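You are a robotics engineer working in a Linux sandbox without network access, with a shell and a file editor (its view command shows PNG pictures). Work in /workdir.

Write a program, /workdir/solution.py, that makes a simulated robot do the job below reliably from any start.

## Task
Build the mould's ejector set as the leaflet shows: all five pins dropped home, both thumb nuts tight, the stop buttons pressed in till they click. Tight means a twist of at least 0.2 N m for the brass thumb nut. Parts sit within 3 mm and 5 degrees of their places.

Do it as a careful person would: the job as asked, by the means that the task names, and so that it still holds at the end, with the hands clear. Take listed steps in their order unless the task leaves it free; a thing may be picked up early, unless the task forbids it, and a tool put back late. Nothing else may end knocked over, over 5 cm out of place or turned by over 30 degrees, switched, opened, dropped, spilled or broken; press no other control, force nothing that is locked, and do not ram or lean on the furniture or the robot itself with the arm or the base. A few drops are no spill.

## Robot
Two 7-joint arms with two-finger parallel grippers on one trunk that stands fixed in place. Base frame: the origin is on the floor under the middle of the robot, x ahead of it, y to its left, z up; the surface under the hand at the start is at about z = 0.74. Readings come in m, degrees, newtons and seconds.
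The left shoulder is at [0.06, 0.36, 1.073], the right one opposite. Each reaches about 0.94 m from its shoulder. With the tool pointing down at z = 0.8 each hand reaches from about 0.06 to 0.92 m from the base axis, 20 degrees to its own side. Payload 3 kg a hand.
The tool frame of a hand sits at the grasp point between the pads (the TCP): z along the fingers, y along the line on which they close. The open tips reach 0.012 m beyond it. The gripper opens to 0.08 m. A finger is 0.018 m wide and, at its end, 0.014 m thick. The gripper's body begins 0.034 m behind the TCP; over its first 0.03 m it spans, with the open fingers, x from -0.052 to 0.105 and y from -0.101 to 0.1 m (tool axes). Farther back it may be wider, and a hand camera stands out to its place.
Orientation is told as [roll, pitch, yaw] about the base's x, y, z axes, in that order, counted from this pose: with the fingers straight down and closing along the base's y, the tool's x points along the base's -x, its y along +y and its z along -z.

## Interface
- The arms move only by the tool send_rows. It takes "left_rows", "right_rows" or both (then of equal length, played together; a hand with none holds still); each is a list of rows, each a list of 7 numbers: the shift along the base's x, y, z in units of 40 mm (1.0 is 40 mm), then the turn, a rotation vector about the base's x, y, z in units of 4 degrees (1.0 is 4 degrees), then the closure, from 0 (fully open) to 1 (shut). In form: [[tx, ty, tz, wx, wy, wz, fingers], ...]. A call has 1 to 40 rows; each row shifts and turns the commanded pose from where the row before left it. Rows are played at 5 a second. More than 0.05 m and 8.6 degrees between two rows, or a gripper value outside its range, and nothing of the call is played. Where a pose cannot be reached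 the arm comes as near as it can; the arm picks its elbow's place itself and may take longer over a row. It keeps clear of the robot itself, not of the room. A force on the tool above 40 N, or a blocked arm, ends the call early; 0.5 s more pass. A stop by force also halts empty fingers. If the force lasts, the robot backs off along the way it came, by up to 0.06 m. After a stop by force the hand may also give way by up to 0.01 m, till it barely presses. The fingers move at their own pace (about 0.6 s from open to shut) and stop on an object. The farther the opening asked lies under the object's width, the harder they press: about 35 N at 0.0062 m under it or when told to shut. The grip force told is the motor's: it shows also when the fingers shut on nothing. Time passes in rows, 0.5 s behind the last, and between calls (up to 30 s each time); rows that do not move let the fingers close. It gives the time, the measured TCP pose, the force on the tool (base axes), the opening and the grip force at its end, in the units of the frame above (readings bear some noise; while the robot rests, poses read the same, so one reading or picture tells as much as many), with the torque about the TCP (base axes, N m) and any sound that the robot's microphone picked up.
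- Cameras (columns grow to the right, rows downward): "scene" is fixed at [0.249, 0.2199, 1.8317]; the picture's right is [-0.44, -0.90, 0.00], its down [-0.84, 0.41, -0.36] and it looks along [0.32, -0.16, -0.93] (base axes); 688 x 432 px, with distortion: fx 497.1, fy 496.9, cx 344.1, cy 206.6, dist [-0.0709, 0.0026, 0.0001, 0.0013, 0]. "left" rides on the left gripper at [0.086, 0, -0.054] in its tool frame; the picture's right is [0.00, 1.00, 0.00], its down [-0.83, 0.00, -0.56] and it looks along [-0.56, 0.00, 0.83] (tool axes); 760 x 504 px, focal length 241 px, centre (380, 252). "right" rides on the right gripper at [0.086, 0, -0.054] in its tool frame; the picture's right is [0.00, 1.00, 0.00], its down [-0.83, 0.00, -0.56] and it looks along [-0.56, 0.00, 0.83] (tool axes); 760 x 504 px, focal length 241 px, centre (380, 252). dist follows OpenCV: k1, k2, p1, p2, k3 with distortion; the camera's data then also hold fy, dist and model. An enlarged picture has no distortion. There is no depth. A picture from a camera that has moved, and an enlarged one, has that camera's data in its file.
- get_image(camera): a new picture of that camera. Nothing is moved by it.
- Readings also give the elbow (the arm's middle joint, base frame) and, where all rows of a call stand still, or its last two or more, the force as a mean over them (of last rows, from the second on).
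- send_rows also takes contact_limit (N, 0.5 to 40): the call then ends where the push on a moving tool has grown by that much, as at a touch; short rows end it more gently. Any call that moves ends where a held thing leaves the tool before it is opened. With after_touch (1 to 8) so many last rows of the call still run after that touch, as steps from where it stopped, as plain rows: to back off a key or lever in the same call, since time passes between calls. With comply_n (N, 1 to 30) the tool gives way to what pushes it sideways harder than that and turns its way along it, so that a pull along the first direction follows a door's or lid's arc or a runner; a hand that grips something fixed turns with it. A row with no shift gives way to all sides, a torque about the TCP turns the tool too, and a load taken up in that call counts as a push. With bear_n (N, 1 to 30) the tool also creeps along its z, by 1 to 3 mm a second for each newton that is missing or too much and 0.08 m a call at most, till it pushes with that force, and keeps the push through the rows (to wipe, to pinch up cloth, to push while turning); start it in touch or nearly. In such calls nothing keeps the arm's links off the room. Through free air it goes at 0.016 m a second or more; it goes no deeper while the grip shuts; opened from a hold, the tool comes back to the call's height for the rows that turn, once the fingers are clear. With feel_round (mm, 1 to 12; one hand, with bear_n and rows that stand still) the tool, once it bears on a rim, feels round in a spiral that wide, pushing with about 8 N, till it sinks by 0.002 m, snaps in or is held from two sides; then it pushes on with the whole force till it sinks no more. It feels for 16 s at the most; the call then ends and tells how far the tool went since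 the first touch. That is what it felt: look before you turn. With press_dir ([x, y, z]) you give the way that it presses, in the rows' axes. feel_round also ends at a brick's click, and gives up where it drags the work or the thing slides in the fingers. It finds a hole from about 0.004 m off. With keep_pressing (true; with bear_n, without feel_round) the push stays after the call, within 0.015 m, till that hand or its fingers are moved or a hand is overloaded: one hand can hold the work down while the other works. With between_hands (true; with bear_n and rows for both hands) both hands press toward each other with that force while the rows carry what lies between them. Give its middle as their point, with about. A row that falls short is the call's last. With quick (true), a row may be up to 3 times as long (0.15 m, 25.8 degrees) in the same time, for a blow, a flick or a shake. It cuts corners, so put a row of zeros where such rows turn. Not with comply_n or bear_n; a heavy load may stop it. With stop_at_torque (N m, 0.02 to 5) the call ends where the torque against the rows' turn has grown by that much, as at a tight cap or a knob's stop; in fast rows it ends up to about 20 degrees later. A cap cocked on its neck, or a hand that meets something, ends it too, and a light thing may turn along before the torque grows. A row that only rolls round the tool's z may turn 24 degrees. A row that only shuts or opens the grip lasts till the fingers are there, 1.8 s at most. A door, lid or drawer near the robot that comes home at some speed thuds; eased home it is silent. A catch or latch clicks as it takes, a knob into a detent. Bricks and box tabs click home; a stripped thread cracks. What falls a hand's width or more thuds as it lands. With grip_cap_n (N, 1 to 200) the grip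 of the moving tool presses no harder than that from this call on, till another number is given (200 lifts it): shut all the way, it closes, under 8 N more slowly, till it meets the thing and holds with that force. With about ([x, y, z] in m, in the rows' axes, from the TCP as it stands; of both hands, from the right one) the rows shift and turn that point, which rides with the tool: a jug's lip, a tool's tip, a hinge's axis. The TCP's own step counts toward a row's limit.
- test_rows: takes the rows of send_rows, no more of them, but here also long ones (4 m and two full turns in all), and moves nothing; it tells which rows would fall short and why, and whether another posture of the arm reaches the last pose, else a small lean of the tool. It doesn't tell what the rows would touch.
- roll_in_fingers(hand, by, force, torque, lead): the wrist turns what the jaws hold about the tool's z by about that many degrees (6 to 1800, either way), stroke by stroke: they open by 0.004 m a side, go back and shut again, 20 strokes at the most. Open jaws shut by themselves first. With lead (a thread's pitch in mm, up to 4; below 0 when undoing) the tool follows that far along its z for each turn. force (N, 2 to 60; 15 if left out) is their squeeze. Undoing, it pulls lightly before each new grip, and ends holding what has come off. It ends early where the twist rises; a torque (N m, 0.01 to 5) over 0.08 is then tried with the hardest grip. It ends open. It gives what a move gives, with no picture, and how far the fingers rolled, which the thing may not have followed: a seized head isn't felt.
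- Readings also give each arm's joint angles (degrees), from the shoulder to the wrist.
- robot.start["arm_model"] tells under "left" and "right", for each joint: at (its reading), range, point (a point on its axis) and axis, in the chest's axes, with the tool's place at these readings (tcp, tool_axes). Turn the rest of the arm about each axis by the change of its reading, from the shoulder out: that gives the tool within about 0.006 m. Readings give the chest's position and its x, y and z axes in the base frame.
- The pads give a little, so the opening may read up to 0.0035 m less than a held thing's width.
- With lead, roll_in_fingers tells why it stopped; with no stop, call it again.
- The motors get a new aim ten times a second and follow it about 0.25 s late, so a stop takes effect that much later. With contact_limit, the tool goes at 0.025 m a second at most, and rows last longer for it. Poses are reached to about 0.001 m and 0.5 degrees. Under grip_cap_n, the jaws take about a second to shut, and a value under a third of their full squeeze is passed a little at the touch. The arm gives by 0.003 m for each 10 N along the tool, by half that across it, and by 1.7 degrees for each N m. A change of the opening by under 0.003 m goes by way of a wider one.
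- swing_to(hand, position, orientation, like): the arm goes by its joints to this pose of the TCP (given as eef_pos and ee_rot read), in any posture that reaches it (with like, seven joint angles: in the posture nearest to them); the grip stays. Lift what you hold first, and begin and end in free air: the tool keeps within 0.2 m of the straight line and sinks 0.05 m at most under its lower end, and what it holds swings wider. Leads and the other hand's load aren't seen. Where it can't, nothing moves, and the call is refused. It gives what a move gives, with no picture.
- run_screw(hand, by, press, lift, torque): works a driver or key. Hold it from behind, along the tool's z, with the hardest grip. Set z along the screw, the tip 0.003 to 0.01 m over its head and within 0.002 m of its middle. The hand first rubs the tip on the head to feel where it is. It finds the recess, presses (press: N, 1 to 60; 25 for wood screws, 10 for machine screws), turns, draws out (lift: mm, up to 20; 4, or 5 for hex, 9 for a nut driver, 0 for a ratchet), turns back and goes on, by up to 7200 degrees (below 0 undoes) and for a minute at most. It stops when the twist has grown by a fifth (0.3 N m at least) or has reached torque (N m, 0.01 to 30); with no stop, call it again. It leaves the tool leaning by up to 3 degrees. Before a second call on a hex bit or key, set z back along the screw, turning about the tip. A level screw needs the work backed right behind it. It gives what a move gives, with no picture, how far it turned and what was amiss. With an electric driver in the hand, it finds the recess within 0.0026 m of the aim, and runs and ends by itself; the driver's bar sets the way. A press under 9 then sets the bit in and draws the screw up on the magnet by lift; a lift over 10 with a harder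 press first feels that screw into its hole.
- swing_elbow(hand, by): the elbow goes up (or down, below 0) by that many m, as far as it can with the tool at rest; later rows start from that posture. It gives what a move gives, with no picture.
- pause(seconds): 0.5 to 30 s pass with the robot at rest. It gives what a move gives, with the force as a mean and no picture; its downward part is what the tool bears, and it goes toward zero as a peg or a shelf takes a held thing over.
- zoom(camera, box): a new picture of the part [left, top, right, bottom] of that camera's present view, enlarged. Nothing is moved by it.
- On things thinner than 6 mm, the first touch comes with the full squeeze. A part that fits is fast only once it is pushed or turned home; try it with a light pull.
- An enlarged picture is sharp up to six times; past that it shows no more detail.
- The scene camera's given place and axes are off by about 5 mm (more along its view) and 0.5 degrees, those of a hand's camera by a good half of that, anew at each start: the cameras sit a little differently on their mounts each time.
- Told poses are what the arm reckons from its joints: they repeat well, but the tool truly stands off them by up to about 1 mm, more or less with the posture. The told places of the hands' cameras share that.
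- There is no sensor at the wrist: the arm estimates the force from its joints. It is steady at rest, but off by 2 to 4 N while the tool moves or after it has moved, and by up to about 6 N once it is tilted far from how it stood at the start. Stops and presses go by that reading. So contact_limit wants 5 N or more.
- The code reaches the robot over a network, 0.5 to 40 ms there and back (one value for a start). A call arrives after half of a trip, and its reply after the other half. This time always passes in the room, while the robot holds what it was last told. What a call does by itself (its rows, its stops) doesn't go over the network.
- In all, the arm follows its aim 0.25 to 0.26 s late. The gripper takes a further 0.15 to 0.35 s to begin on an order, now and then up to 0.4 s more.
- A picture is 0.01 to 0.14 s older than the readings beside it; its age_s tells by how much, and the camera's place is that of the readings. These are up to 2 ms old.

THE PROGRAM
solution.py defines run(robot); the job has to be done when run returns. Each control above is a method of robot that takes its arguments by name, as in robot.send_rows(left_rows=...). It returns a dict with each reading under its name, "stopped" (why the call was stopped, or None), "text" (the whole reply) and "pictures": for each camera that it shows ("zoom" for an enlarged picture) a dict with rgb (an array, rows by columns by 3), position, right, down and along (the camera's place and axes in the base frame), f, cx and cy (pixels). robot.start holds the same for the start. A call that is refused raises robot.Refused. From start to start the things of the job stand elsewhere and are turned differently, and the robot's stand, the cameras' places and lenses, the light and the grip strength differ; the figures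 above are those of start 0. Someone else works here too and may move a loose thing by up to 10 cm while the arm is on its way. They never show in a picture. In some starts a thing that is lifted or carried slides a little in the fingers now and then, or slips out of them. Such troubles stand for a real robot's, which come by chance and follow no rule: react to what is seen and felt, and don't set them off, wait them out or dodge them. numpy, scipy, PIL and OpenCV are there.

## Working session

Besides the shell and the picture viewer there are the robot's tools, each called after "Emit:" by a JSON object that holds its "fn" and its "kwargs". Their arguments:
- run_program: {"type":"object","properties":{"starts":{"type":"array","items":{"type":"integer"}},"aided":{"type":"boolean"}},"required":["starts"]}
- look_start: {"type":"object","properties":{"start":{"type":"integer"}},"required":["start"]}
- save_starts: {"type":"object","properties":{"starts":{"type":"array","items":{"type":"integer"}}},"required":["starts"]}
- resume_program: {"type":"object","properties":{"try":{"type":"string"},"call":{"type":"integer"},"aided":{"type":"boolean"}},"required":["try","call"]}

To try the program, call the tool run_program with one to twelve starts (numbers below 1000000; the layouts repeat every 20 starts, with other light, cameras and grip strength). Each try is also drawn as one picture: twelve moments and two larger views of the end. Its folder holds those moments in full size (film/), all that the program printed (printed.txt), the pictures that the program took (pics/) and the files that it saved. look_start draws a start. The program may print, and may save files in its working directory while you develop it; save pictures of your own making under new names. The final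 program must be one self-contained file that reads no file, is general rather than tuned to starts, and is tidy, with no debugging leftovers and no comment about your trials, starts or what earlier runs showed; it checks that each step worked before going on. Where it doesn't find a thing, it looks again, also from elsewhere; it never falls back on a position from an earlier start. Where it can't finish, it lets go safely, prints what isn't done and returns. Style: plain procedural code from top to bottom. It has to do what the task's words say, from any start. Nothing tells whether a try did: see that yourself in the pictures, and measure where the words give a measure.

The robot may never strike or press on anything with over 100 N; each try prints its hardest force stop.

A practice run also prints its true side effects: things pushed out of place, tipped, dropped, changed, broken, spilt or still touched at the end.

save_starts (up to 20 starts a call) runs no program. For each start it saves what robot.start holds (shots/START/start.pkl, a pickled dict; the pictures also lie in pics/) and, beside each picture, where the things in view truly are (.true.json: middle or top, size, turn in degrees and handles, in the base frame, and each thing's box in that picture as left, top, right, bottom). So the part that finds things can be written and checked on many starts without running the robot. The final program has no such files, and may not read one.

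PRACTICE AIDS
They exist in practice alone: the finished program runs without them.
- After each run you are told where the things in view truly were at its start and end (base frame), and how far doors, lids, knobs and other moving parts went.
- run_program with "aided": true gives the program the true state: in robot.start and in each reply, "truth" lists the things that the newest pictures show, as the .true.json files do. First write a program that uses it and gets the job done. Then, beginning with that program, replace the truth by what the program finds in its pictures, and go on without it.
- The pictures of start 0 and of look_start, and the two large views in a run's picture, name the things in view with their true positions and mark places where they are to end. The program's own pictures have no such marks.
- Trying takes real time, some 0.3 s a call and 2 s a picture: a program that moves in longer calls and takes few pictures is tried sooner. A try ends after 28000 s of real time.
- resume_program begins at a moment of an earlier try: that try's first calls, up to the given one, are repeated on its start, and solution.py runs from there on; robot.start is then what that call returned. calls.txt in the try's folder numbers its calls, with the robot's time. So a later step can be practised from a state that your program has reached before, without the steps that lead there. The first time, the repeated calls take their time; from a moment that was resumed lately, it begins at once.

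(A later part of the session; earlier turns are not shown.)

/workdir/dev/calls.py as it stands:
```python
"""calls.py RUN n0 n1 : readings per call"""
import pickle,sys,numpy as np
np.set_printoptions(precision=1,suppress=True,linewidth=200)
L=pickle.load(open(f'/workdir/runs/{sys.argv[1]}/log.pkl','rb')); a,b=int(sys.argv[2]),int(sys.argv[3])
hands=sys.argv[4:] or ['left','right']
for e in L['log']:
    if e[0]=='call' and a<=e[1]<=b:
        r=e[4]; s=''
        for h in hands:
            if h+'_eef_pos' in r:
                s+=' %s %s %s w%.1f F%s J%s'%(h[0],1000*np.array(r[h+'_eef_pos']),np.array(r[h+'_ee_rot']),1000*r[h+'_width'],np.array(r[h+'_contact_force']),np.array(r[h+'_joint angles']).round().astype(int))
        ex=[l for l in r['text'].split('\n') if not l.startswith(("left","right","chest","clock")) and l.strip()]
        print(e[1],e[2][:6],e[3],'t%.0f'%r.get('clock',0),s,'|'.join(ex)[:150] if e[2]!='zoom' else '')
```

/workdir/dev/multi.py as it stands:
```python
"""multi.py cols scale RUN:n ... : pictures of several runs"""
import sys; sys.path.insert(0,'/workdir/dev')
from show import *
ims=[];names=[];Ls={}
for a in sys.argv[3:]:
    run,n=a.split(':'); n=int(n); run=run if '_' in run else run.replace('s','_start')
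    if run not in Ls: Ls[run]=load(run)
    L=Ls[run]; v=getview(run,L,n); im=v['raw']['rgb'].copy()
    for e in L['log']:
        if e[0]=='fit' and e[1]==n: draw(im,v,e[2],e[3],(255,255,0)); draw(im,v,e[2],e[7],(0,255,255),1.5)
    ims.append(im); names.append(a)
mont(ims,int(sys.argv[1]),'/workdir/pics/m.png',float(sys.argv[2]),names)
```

View /workdir/pics/m.png

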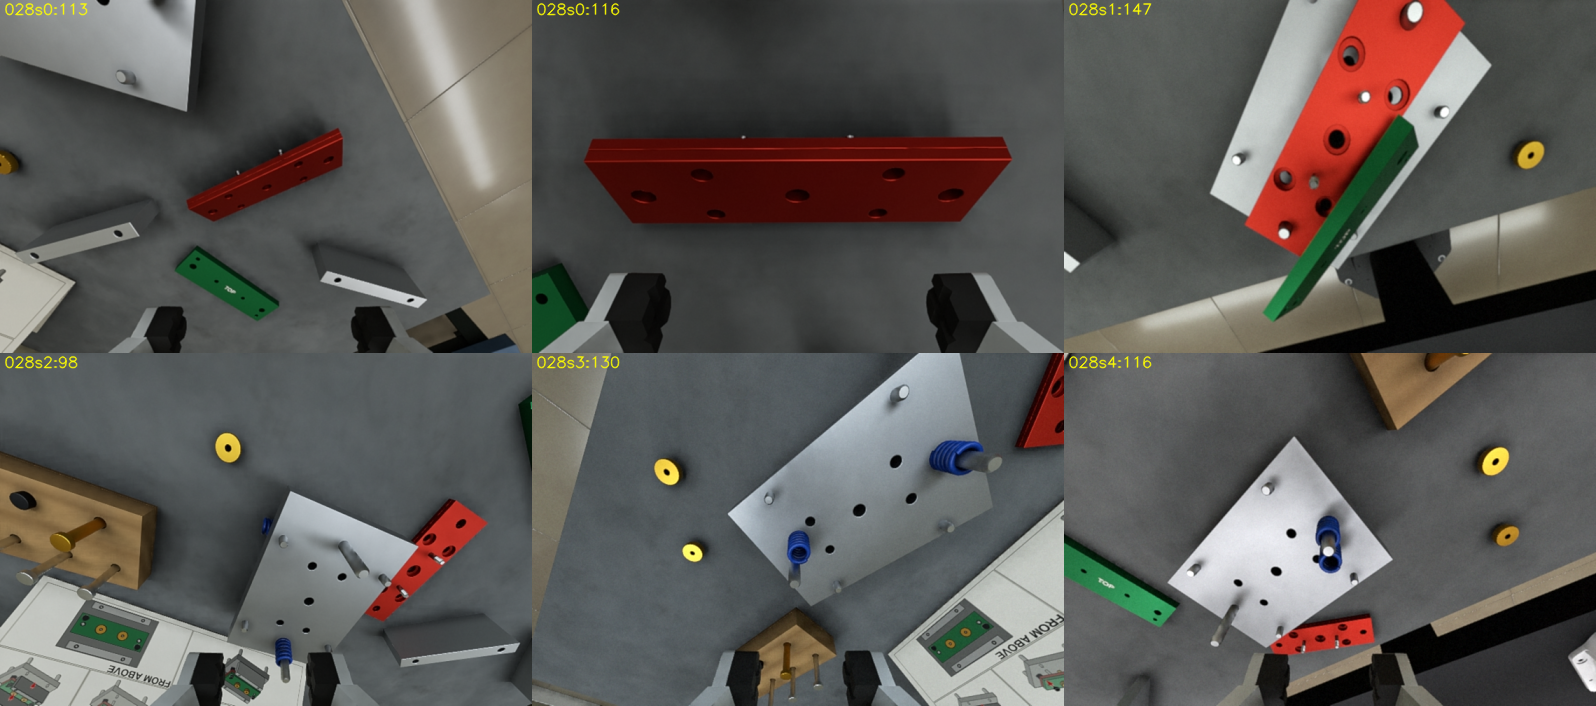

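```bash
cd /workdir; python3 dev/calls.py 028_start2 204 217 left | cut -c1-230;  python3 dev/calls.py 028_start2 250 264 left | cut -c1-200; sed -n '/got plan #201/,/#216/p' runs/028_start2/detail.txt | head -12 | cut -c1-170; grep -A8 "fit #25[0-9] rail held" runs/028_start2/detail.txt | cut -c1-170; python3 dev/multi.py 3 0.6 028s2:209 028s2:216 028s2:263 2>&1 | tail -1
```

```text
204 send_r {'contact_limit': 8} t379  l [620.4 411.4 756.7] [ 0.1 34.9  5.2] w79.9 F[2.2 1.3 1.6] J[  6  51 -14  89  11  77  -7] 
205 send_r {} t381  l [620.4 411.3 756.7] [ 0.  35.   5.1] w61.9 F[0.8 1.2 3.3] J[  6  51 -14  89  11  77  -7] 
206 send_r {} t382  l [620.  411.8 781.3] [ 0.  34.9  5.1] w61.9 F[ 2.7  3.  -3.9] J[  7  48 -14  90  10  78  -7] 
207 test_r {} t0  every row is in reach
208 send_r {} t387  l [608.7 432.6 837.6] [  0.1 -54.9   9.8] w61.9 F[-2.8 -1.5 -4.1] J[ 76  72 -69 137 160  41 -93] 
209 zoom {'camera': 'left', 'box': [91, 108, 663, 488]} t0  
210 send_r {} t388  l [607.5 434.3 837.7] [  0.1 -54.9   9.8] w61.9 F[-2.  -1.9 -4.7] J[ 76  72 -69 137 160  41 -93] 
211 send_r {} t389  l [607.4 433.5 837.6] [  0.1 -54.9   9.8] w61.9 F[-2.1 -2.1 -4.7] J[ 77  72 -69 137 160  41 -93] 
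212 send_r {'contact_limit': 8} t391  l [607.2 433.8 822.8] [  0.1 -54.9   9.8] w61.9 F[-1.8 -1.3 -4.5] J[ 76  74 -67 136 162  42 -94] stopped in row 6 (left hand): the force on the tool changed by as much as was asked; the comman
213 send_r {} t393  l [607.2 433.8 822.8] [  0.1 -54.9   9.8] w73.9 F[-1.7 -1.1 -0.9] J[ 76  74 -67 136 162  42 -94] 
214 send_r {} t394  l [606.9 434.1 862.5] [  0.1 -54.9   9.8] w73.9 F[-1.2 -1.7 -2.1] J[ 78  70 -72 138 156  41 -92] 
215 send_r {} t399  l [ 614.9  434.  1000.6] [  0.2  -0.2 -80. ] w61.9 F[ 1.2  0.5 -3.8] J[  68   62  -95  116   64   82 -128] 
216 zoom {'camera': 'left', 'box': [140, 0, 617, 316]} t0  
217 send_r {} t407  l [ 614.9  434.7 1020.4] [   0.1   -0.1 -107.4] w79.9 F[ 0.7  0.3 -1.5] J[  68   58  -95  115   58   80 -153] heard: thud
250 test_r {} t0  every row is in reach
251 send_r {} t473  l [ 443.1 -327.5  838.6] [ -0.2 -54.3  -9.7] w61.9 F[-1.8 -1.3 -5.1] J[114  88 -68  84  38  24  58] 
252 zoom {'camera': 'left', 'box': [90, 107, 664, 488]} t0  
253 send_r {} t474  l [ 442.  -329.2  838.7] [  0.6 -54.9 -10.4] w61.9 F[-2.2 -2.3 -5.4] J[114  87 -68  84  34  24  60] 
254 send_r {} t475  l [ 442.1 -328.8  838.7] [ -0.3 -54.7  -9.7] w61.9 F[-2.2 -2.1 -5.5] J[114  87 -68  84  35  23  60] 
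255 send_r {'contact_limit': 8} t477  l [ 441.7 -329.   824.5] [ -0.2 -54.7  -9.7] w61.9 F[-3.  -1.4 -3.9] J[113  88 -67  83  33  23  63] stopped in row 6 (left hand): the force on the tool changed by
256 send_r {} t478  l [ 441.7 -329.   824.6] [ -0.2 -54.7  -9.7] w73.9 F[-3.2 -2.2 -0.4] J[113  88 -67  83  33  23  63] 
257 send_r {} t480  l [ 441.7 -328.8  864.4] [ -0.2 -54.7  -9.7] w73.9 F[-2.7 -2.4 -1.8] J[114  83 -68  86  32  24  60] 
258 send_r {} t486  l [ 428.8  520.8 1080.7] [ 0.1 -0.1 -0.1] w73.9 F[ 0.1 -0.6 -0.6] J[ 116   33 -144  143   20   66  -41] 
259 send_r {} t489  l [ 428.8  520.5 1080.6] [ 0.1 -0.2 -0.1] w73.9 F[-0.1 -1.1 -0.5] J[ 116   33 -144  143   20   65  -41] 
260 zoom {'camera': 'right', 'box': [145, 0, 612, 310]} t0  
261 test_r {} t0  every row is in reach
262 send_r {} t492  l [ 429.2  521.2 1080.8] [ 0.1 -0.2 -0.1] w73.9 F[ 0.8 -0.9 -0.2] J[ 116   32 -144  143   20   65  -41] 
263 zoom {'camera': 'right', 'box': [275, 227, 484, 366]} t0  
264 send_r {} t499  l [ 429.7  521.  1080.6] [ 0.1 -0.2 -0.1] w73.9 F[ 0.2 -0.6 -0.5] J[ 116   32 -144  143   20   65  -41] 
    fit #252 rail held [ 0.  0. -0.] [-0.  0. -0.] share 0.00 [ 456.2 -298.3  829.9] 0.1s
   short 0.9 True [-3.0, -1.4, -3.9]
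    fit #260 rail [-0.57  0.    0.  ] [0.   0.   0.31] share 0.93 [ 454.8 -299.5  815. ] 0.1s
   got plan #260 rail right rest 2 [ 450. -330.  815.] cost 18 aside
    fit #263 rail [ 0.16 -0.81  0.  ] [ 0.    0.   -0.06] share 0.50 [ 455.  -300.3  815. ] 0.1s
    fit #263 refine rail None
    fit #263 rail [0. 0. 0.] [ 0.  0. -0.] share 0.00 [ 412.9 -392.3  740. ] 0.1s
    fit #263 rail [ 1.15 -0.32  0.  ] [0.   0.   0.26] share 0.33 [ 429.8 -348.2  749. ] 0.1s
    fit #263 rail [-0.72 -0.01  0.  ] [0.   0.   0.24] share 0.40 [ 402.8 -343.1  749. ] 0.1s
```

View /workdir/pics/m.png

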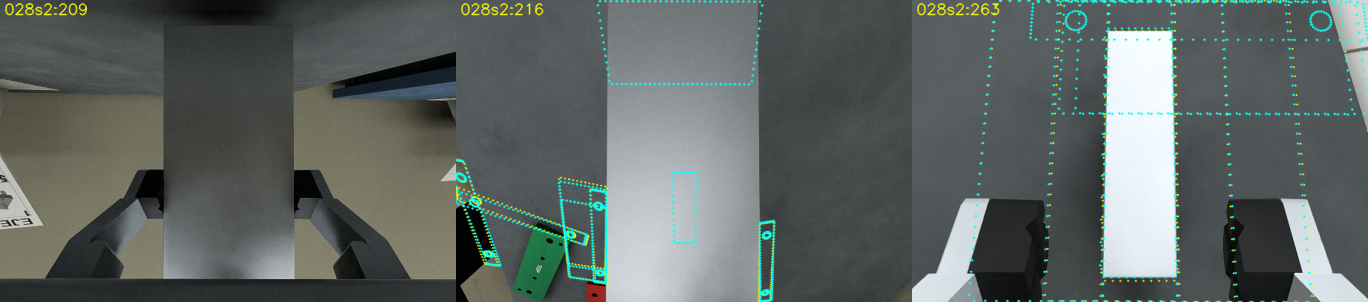

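```bash
cd /workdir && wc -l src/*.py && cat src/a_head.py
```

```text
  149 src/a_head.py
  329 src/b_hand.py
  543 src/c_see.py
  563 src/d_work.py
   86 src/z_dev.py
 1670 total
"""Builds the mould's ejector set: springs, red plate, pins, green plate, nuts, buttons, rails.

Lengths are in millimetres and angles in degrees. A part's frame lies at the middle of its
underside as it stands in the finished set, with x along its length. A hand's pose is
(x, y, z, yaw, pitch, roll), with the yaw counted on past 180 degrees as the wrist turns.
"""
import functools
import itertools
import re

import cv2
import numpy as np
from scipy.optimize import least_squares
from scipy.spatial.transform import Rotation

TABLE = 740.0
CORE_TOP = TABLE + 73
RED_TOP = CORE_TOP + 42
GREEN_TOP = RED_TOP + 12
POST_TOP = CORE_TOP + 53
STUD_TOP = RED_TOP + 23
RACK_TOP = TABLE + 40
NUT_TURN = 6 * 360.0

# Places on the core plate and on the pin block, in their own frames.
POSTS = [(70, 0), (-70, 0)]
STUDS = [(27, 0), (-27, 0)]
PIN_HOLES = [(40, 17), (40, -17), (-40, 17), (-40, -17)]
BUTTON_HOLES = [(73, -16.5), (-73, 16.5)]
RAIL_LINES = [(0, 55), (0, -55)]
DOWELS = [(55, 55), (-55, 55), (55, -55), (-55, -55)]
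RACK_SLOTS = {"pin": [(-75, 25), (-25, 25), (25, 25), (75, 25)],
              "sprue": [(-60, -25)], "button": [(5, -25), (60, -25)]}

# Length, width and height of the things on the table.
SIZE = {"core": (190, 132, 73), "rack": (200, 96, 40), "red": (170, 54, 12), "green": (170, 54, 12),
        "rail": (150, 18, 62), "spring": (20, 20, 30), "nut": (25, 25, 15),
        "pin": (14, 14, 88), "sprue": (16, 16, 88), "button": (16, 16, 18), "leaflet": (420, 193, 265)}
ROUND = ("spring", "nut", "pin", "sprue", "button")
PINS = ("pin", "sprue")
PAINTED = ("spring", "red", "green")
FREE_STANDING = ("core", "rack", "red", "green", "rail", "spring", "nut")

# The build in the leaflet's order: each part and where its frame ends up on the core plate.
STEPS = ([("spring", (x, y, CORE_TOP)) for x, y in POSTS] + [("red", (0, 0, RED_TOP - 12))]
         + [("pin", (x, y, RED_TOP - 88)) for x, y in PIN_HOLES] + [("sprue", (0, 0, RED_TOP - 88))]
         + [("green", (0, 0, RED_TOP))] + [("nut", (x, y, GREEN_TOP)) for x, y in STUDS]
         + [("button", (x, y, GREEN_TOP - 9)) for x, y in BUTTON_HOLES]
         + [("rail", (x, y, CORE_TOP)) for x, y in RAIL_LINES])

# For each part: height of the grasp point over its frame, width held, opening to pick and to let go,
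# the part that it is aimed by, how far over its seat it first meets its guide and is let go,
# and by how much the hand may stop short of that with the part in.
HANDLING = {"spring": dict(height=28, width=20, wide=38, loose=30, guide="core", entry=53, drop=0, slack=12),
            "red": dict(height=29, width=60, wide=78, loose=72, guide="core", entry=23, drop=0, slack=3),
            "pin": dict(height=73.5, width=8, wide=26, loose=22, guide="red", entry=88, drop=30, slack=5),
            "sprue": dict(height=73.5, width=10, wide=28, loose=23, guide="red", entry=88, drop=30, slack=5),
            "green": dict(height=15, width=54, wide=76, loose=66, guide="red", entry=23, drop=0, slack=3),
            "nut": dict(height=17, width=25, wide=42, loose=36, guide="green", entry=11, drop=6, slack=2.5),
            "button": dict(height=23.5, width=16, wide=32, loose=26, guide="green", entry=9, drop=0, slack=6),
            "rail": dict(height=61, width=18, wide=40, loose=25, guide="core", entry=14, drop=0, slack=3)}

# The ways in which a thing may rest on something flat, upright first: pitch, roll, height of its middle.
RESTS = {kind: [(0, 0, height / 2)] for kind, (_, _, height) in SIZE.items()}
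RESTS["spring"] += [(90, 0, 10)]
RESTS["rail"] += [(0, 90, 9), (90, 0, 75)]

# Ways to take a part that has fallen over: its rest; how far from its middle and, with the fingertips,
# over the ground the hand goes; the hand's yaw and pitch; the width held; and how far over its seat
# the part is then let go (None: it can only be set down again).
FALLEN = {"spring": [(1, 3, 1.5, yaw, pitch, 20, 10) for yaw, pitch in ((0, 45), (0, 35), (180, -24))]
          + [(1, 0, 1.5, 0, 0, 20, None)] + [(1, 0, 2, 90, pitch, 30, None) for pitch in (0, 25, 45)],
          "rail": [(1, along, 2, yaw, pitch, 62, None) for along, yaw, pitch in ((8, 0, 35), (6, 180, -24), (0, 0, 0))]
          + [(2, 27, 66, 0, pitch, 18, None) for pitch in (45, 52, 59)] + [(2, 0, 134, 0, 0, 18, None)]}

HANDS = ("left", "right")
SIDE = {"left": 1, "right": -1}
DOWN = np.diag([-1.0, 1.0, -1.0, 1.0])
CAMERA_AT = np.array([86.0, 0.0, -54.0])
CAMERA_AXES = np.array([[0, 1, 0], [-0.8266, 0, -0.5628], [-0.5628, 0, 0.8266]])
LENS = {"f": 241.0, "cx": 380.0, "cy": 252.0}

world = {}


class Trouble(Exception):
    """A step cannot be finished."""


class Mishap(Exception):
    """One attempt at a step failed; it can be tried again."""


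# ---------------------------------------------------------------- frames

def frame(x, y, z, yaw=0.0, pitch=0.0, roll=0.0):
    out = np.eye(4)
    out[:3, :3] = Rotation.from_euler("xyz", [roll, pitch, yaw], degrees=True).as_matrix()
    out[:3, 3] = x, y, z
    return out


def apply(pose, points):
    return np.asarray(points, float) @ pose[:3, :3].T + pose[:3, 3]


def inverse(pose):
    return np.linalg.inv(pose)


def heading(pose):
    return np.degrees(np.arctan2(pose[1, 0], pose[0, 0]))


def wrap(angle, period=360.0):
    return (angle + period / 2) % period - period / 2


def distance(a, b):
    return float(np.hypot(a[0] - b[0], a[1] - b[1]))


def corners(low, high):
    return np.array(list(itertools.product(*zip(low, high))), float)


def middle_of(kind, pose):
    return apply(pose, (0, 0, SIZE[kind][2] / 2))


def about_middle(kind, x, y, z, yaw=0.0, pitch=0.0, roll=0.0):
    """The pose of a part that has its middle at x, y, z."""
    return frame(x, y, z, yaw, pitch, roll) @ frame(0, 0, -SIZE[kind][2] / 2)


def resting(kind, rest, x, y, ground, yaw):
    pitch, roll, height = RESTS[kind][rest]
    return about_middle(kind, x, y, ground + height, yaw, pitch, roll)


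def rest_of(kind, pose):
    """Which of a part's rests a pose is nearest to."""
    return int(np.argmax([abs(pose[2, :3]) @ abs(frame(0, 0, 0, 0, pitch, roll)[2, :3]) for pitch, roll, _ in RESTS[kind]]))


def upright(pose):
    return pose[2, 2] > 0.9995
```

```bash
cd /workdir && cat src/b_hand.py
```

```text
# ---------------------------------------------------------------- the hand and what is in its way

def hand_boxes(opening):
    """The hand as boxes in the tool's frame: pads, fingers, body, plug, camera and wrist."""
    half = opening / 2
    fingers = [(9, 14, -5, 12), (10.5, 19, -13, -5), (10.5, 25, -34, -13)]
    boxes = [((-x, min(s * half, s * (half + y)), z0), (x, max(s * half, s * (half + y)), z1))
             for x, y, z0, z1 in fingers for s in (-1, 1)]
    return boxes + [((-22, -103, -50), (22, 103, -34)), ((-27, -103, -70), (27, 103, -50)),
                    ((-32, -103, -125), (32, 103, -70)), ((-52, -18, -82), (-27, 18, -44)),
                    ((72, -16, -84), (112, 16, -46)), ((27, -16, -100), (72, 16, -60)),
                    ((-55, -55, -290), (55, 55, -105))]


def box_points(low, high, step):
    """Points on the surface of a box."""
    axes = [np.linspace(a, b, int(np.ceil((b - a) / step)) + 1) for a, b in zip(low, high)]
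    grid = np.stack(np.meshgrid(*axes), -1).reshape(-1, 3)
    return grid[(np.isclose(grid, low) | np.isclose(grid, high)).any(1)]


@functools.lru_cache(maxsize=64)
def hand_points(opening):
    steps = [5] * 2 + [7] * 4 + [9, 18, 35, 10, 10, 20, 40]
    return np.concatenate([box_points(*box, step) for box, step in zip(hand_boxes(opening), steps)])


def bounds(kind):
    length, width, height = SIZE[kind]
    return (-length / 2, -width / 2, 0), (length / 2, width / 2, height)


def around(kind, pose, margin=0):
    """The corners of a thing's box, grown sideways by a margin."""
    low, high = bounds(kind)
    return apply(pose, corners(np.subtract(low, (margin, margin, 0)), np.add(high, (margin, margin, 0))))


def summit(kind, pose):
    return around(kind, pose)[:, 2].max() + (STUD_TOP - RED_TOP if kind == "red" else 0)


def columns(kind, pose):
    """A thing as upright columns: x, y, yaw, half length, half width, corner radius, top."""
    length, width, height = SIZE[kind]
    if not upright(pose):
        middle, (a, b), yaw = cv2.minAreaRect(around(kind, pose)[:, :2].astype(np.float32))
        return [(*middle, yaw, a / 2, b / 2, 0, summit(kind, pose))]
    parts = [(0, 0, 0, 0, length / 2, height) if kind in ROUND else (0, 0, length / 2, width / 2, 0, height)]
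    if kind == "leaflet":
        parts = [(0, 0, 214, 102 * (1 - k / 10), 0, 27 * (k + 1)) for k in range(10)]
    if kind == "core":
        parts += [(x, y, 0, 0, 5, POST_TOP - TABLE) for x, y in POSTS] + [(x, y, 0, 0, 4, 87) for x, y in DOWELS]
    if kind == "red":
        parts += [(x, y, 0, 0, 3, 35) for x, y in STUDS]
    return [(*apply(pose, (x, y, 0))[:2], heading(pose), a, b, r, pose[2, 3] + top) for x, y, a, b, r, top in parts]


def in_slot(kind, slot):
    return world["things"]["rack"][0] @ frame(*slot, 31 if kind == "button" else 6)


def loose(kind):
    """The poses of the parts of a kind that still wait to be built in."""
    racked = world["racked"].get(kind, []) if world["things"]["rack"] else []
    return world["things"][kind] + [in_slot(kind, slot) for slot in racked]


def movables():
    """The loose parts that the hands may move about the table, as (kind, pose)."""
    return [(kind, pose) for kind in FREE_STANDING[2:] for pose in loose(kind)]


def wanted(kind):
    """How many things of a kind should lie about."""
    if kind in ("core", "rack"):
        return 1
    return sum(step[0] == kind and step not in world["built"] for step in STEPS)


def slot_under(kind, pose):
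    """The slot of the pin block that a part stands in, if any."""
    slots = RACK_SLOTS.get(kind, []) if world["things"]["rack"] and upright(pose) else []
    return next((slot for slot in slots if distance(in_slot(kind, slot)[:, 3], pose[:, 3]) < 5), None)


def forget(kind, pose):
    """Strikes a part off the list of those that lie about."""
    world["things"][kind] = [other for other in world["things"][kind] if not same_place(kind, other, pose)]
    if slot_under(kind, pose) in world["racked"].get(kind, []):
        world["racked"][kind].remove(slot_under(kind, pose))


def remember(kind, pose):
    forget(kind, pose)
    if slot_under(kind, pose):
        world["racked"][kind].append(slot_under(kind, pose))
    else:
        world["things"][kind].append(pose)


def same_place(kind, a, b):
    return np.linalg.norm(middle_of(kind, a) - middle_of(kind, b)) < 15


def seat(place):
    return world["things"]["core"][0] @ frame(place[0], place[1], place[2] - TABLE)


def bodies():
    """Every thing known to be on the table or in the set, as (kind, pose)."""
    return ([(kind, pose) for kind in SIZE for pose in loose(kind)]
            + [(kind, seat(place)) for kind, place in world["built"]])


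def obstacles(but=(), also=()):
    """The table and all known things as columns, without some (kind, pose) and with others added."""
    found = [(500, 0, 0, 2000, 2000, 0, TABLE)]
    for kind, pose in bodies() + list(also):
        if not any(name == kind and same_place(kind, pose, other) for name, other in but):
            found += columns(kind, pose)
    return np.array(found, float)


def beyond(points, block):
    """How far each point is from a column; below zero inside it."""
    x, y, yaw, a, b, radius, top = block
    cos, sin = np.cos(np.radians(yaw)), np.sin(np.radians(yaw))
    dx, dy, over = points[..., 0] - x, points[..., 1] - y, points[..., 2] - top
    u, v = abs(dx * cos + dy * sin) - a, abs(dy * cos - dx * sin) - b
    side = np.hypot(np.maximum(u, 0), np.maximum(v, 0)) + np.minimum(np.maximum(u, v), 0) - radius
    return np.hypot(np.maximum(side, 0), np.maximum(over, 0)) + np.minimum(np.maximum(side, over), 0)


def gaps(points, blocks):
    """The least distance of the points from each column that is near them."""
    result = np.full(len(blocks), 99.0)
    reach = np.hypot(blocks[:, 3], blocks[:, 4]) + blocks[:, 5] + 30
    low, high = points.min(0), points.max(0)
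    near = ((blocks[:, :2] > low[:2] - reach[:, None]) & (blocks[:, :2] < high[:2] + reach[:, None])).all(1)
    for i in np.flatnonzero(near & (blocks[:, 6] > low[2] - 30)):
        result[i] = beyond(points[points[:, 2] < blocks[i, 6] + 30], blocks[i]).min()
    return result


def ground_at(point, blocks):
    """The height of the highest column under a point."""
    return blocks[gaps(np.array([[point[0], point[1], TABLE - 1]]), blocks) < 0, 6].max()


def middle_yaw(hand, point):
    """The yaw at which the last wrist joint is in the middle of its range."""
    return np.degrees(np.arctan2(point[1] - 360 * SIDE[hand], point[0] - 60)) - 45 * SIDE[hand]


def pose_of(hand, tool):
    roll, pitch, yaw = Rotation.from_matrix((tool @ DOWN)[:3, :3]).as_euler("xyz", degrees=True)
    middle = middle_yaw(hand, tool[:3, 3])
    return np.array([*tool[:3, 3], middle + wrap(yaw - middle), pitch, roll])


def tool_of(pose):
    return frame(*pose) @ DOWN


def lean(tool):
    return np.degrees(np.arccos(np.clip(-tool[2, 2], -1, 1)))


def strain(hand, tool):
    """A cost for how near the arm comes to the end of its reach, its fold or its wrist's turn."""
    wrist = apply(tool, (0, 0, -207)) - (60, 360 * SIDE[hand], 1073)
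    along = wrist @ tool[:3, 2]
    stretch = np.hypot(np.sqrt(max(wrist @ wrist - along ** 2, 0)) - 88, along)
    twist = abs(pose_of(hand, tool)[3] - middle_yaw(hand, tool[:3, 3]))
    fold = np.hypot(wrist[0], wrist[1]) - 88 * abs(tool[2, 2])
    if stretch > 716 or twist > 145 or fold < 195:
        return np.inf
    return (max(stretch - 660, 0) / 15) ** 2 + (max(twist - 100, 0) / 15) ** 2 + (max(230 - fold, 0) / 8) ** 2


def pose_cost(hand, tool, points, blocks):
    """A cost for a pose of the hand: infinite if it cannot be taken, small if there is room all round."""
    cost = strain(hand, tool) if lean(tool) < 70 else np.inf
    if cost == np.inf:
        return cost
    room = gaps(apply(tool, points), blocks)
    failures = sum(name == hand and distance(tool[:, 3], other[:, 3]) < 20 and np.trace(tool[:3, :3].T @ other[:3, :3]) > 2.85
                   for name, other in world["failed"])
    return np.inf if room.min() < 1 else cost + lean(tool) / 5 + 25 * failures + (np.maximum(14 - room[1:], 0) ** 2).sum() / 6


# ---------------------------------------------------------------- moving

def tool_now(hand):
    reading = world["reading"]
    roll, pitch, yaw = reading[hand + "_ee_rot"]
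    return tool_of([*(1000 * np.array(reading[hand + "_eef_pos"])), yaw, pitch, roll])


def pose_now(hand):
    return pose_of(hand, tool_now(hand))


def opening_now(hand):
    return 1000 * world["reading"][hand + "_width"]


def rows_along(hand, poses, step, turn):
    """Rows that lead through the poses in straight lines, with a short rest at each."""
    rows, closure = [], world["closure"][hand]
    for a, b in zip(poses, poses[1:]):
        count = int(np.ceil(max(np.linalg.norm(b[:3] - a[:3]) / step, abs(b[3:] - a[3:]).sum() / turn, 1e-3)))
        tools = [tool_of(a + (b - a) * k / count) for k in range(count + 1)]
        for last, tool in zip(tools, tools[1:]):
            spin = Rotation.from_matrix(tool[:3, :3] @ last[:3, :3].T).as_rotvec(degrees=True)
            rows.append([*((tool[:3, 3] - last[:3, 3]) / 40).tolist(), *(spin / 4).tolist(), closure])
        rows.append([0.0] * 6 + [closure])
    return rows


def play(hand, rows, **options):
    """Sends rows; says whether they ran to their end. A part that leaves the fingers is a mishap."""
    for first in range(0, len(rows), 40):
        before = tool_now(hand)[:3, 3]
        reply = world["robot"].send_rows(**{hand + "_rows": rows[first:first + 40]}, **options)
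        world["reading"] = reply
        world["heard"] += re.findall(r"snap|click|pop", " ".join(re.findall(r"heard:.*", reply["text"])))
        held = world["held"]
        if held and held["hand"] == hand and ("left the tool" in reply["text"] or opening_now(hand) < held["width"] - 4):
            world["held"], world["lost_at"] = None, (tool_now(hand)[:3, 3] + before) / 2
            raise Mishap("the %s slipped out of the fingers" % held["kind"])
        if reply["stopped"]:
            return False
    return True


def stay(hand, count, **options):
    return play(hand, [[0.0] * 6 + [world["closure"][hand]]] * count, **options)


def glide(hand, *poses, step=36, turn=8, **options):
    return play(hand, rows_along(hand, [pose_now(hand), *poses], step, turn), **options)


def raised(pose, z):
    return np.array([pose[0], pose[1], z, *pose[3:]])


def set_opening(hand, opening):
    world["closure"][hand] = float(np.clip(1 - opening / 80, 0, 1))
    stay(hand, 2)


def settle(hand, pose, tip=(0, 0, 0), within=0.3):
    """Nudges the hand until a point that rides with it is where this pose puts it."""
    for _ in range(5):
        now = pose_now(hand)
        miss = apply(tool_of(pose), tip) - apply(tool_now(hand), tip)
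        if np.hypot(miss[0], miss[1]) < within:
            break
        glide(hand, now + [*(0.7 * miss), *(0.5 * (pose - now)[3:] * (abs(pose - now)[3:] > 0.3))])


def carried_points(hand):
    points = hand_points(round(max(opening_now(hand), 80 * (1 - world["closure"][hand]))))
    held = world["held"]
    if held and held["hand"] == hand:
        points = np.r_[points, apply(held["grip"], box_points(*bounds(held["kind"]), 9))]
    return points


def route(hand, start, goal):
    """Poses that lead up, across over everything in the way, and down to the goal."""
    points, blocks = carried_points(hand), obstacles()
    if distance(start, goal) > 120:
        blocks[0, 6] += SIZE["rail"][2]  # a loose part may have been put in the way
    count = int(max(distance(start, goal) / 15, abs(goal - start)[3:].sum() / 8)) + 2
    need = np.minimum(14, 4 + np.minimum(np.arange(count), np.arange(count)[::-1]) * 4)
    for z in np.arange(min(start[2], goal[2]), 1300, 15):
        up, over_goal = raised(start, max(z, start[2])), raised(goal, max(z, goal[2]))
        across = np.linspace(up, over_goal, count)
        if all(gaps(apply(tool_of(pose), points), blocks).min() >= least for pose, least in zip(across, need)):
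            break
    return [up] * int(z > start[2]) + [over_goal] * int(z > goal[2]) + [goal]


def clear_of_all(hand, pose):
    """The pose, raised till the hand and what it holds have room."""
    points, blocks = carried_points(hand), obstacles()
    while gaps(apply(tool_of(pose), points), blocks).min() < 10:
        pose = raised(pose, pose[2] + 5)
    return pose


def park(hand):
    goal = np.array([430, 520 * SIDE[hand], 1080, 0, 0, 0], float)
    glide(hand, *route(hand, pose_now(hand), goal))


def change_to(hand):
    """Gets the other hand out of this one's way."""
    if world["busy"] != hand:
        park(world["busy"])
        world["busy"] = hand


def head_for(hand, goal):
    """Takes a hand through free air toward a pose; says whether it got there."""
    change_to(hand)
    glide(hand, *route(hand, pose_now(hand), goal))
    miss = abs(pose_now(hand) - goal)
    return miss[:3].max() < 4 and miss[3:].max() < 2


def travel(hand, goal):
    if not (head_for(hand, goal) or head_for(hand, goal)):
        world["failed"].append((hand, tool_of(goal)))
        raise Mishap("the %s hand did not get to its place" % hand)


def in_reach(hand, tool):
    """Asks the robot whether the hand can go from where it is to over this pose and down to it."""
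    change_to(hand)
    pose = pose_of(hand, tool)
    rows = [row for row in rows_along(hand, [pose_now(hand), raised(pose, pose[2] + 70), pose], 150, 30) if any(row[:6])]
    return "fall short" not in world["robot"].test_rows(**{hand + "_rows": rows})["text"]
```

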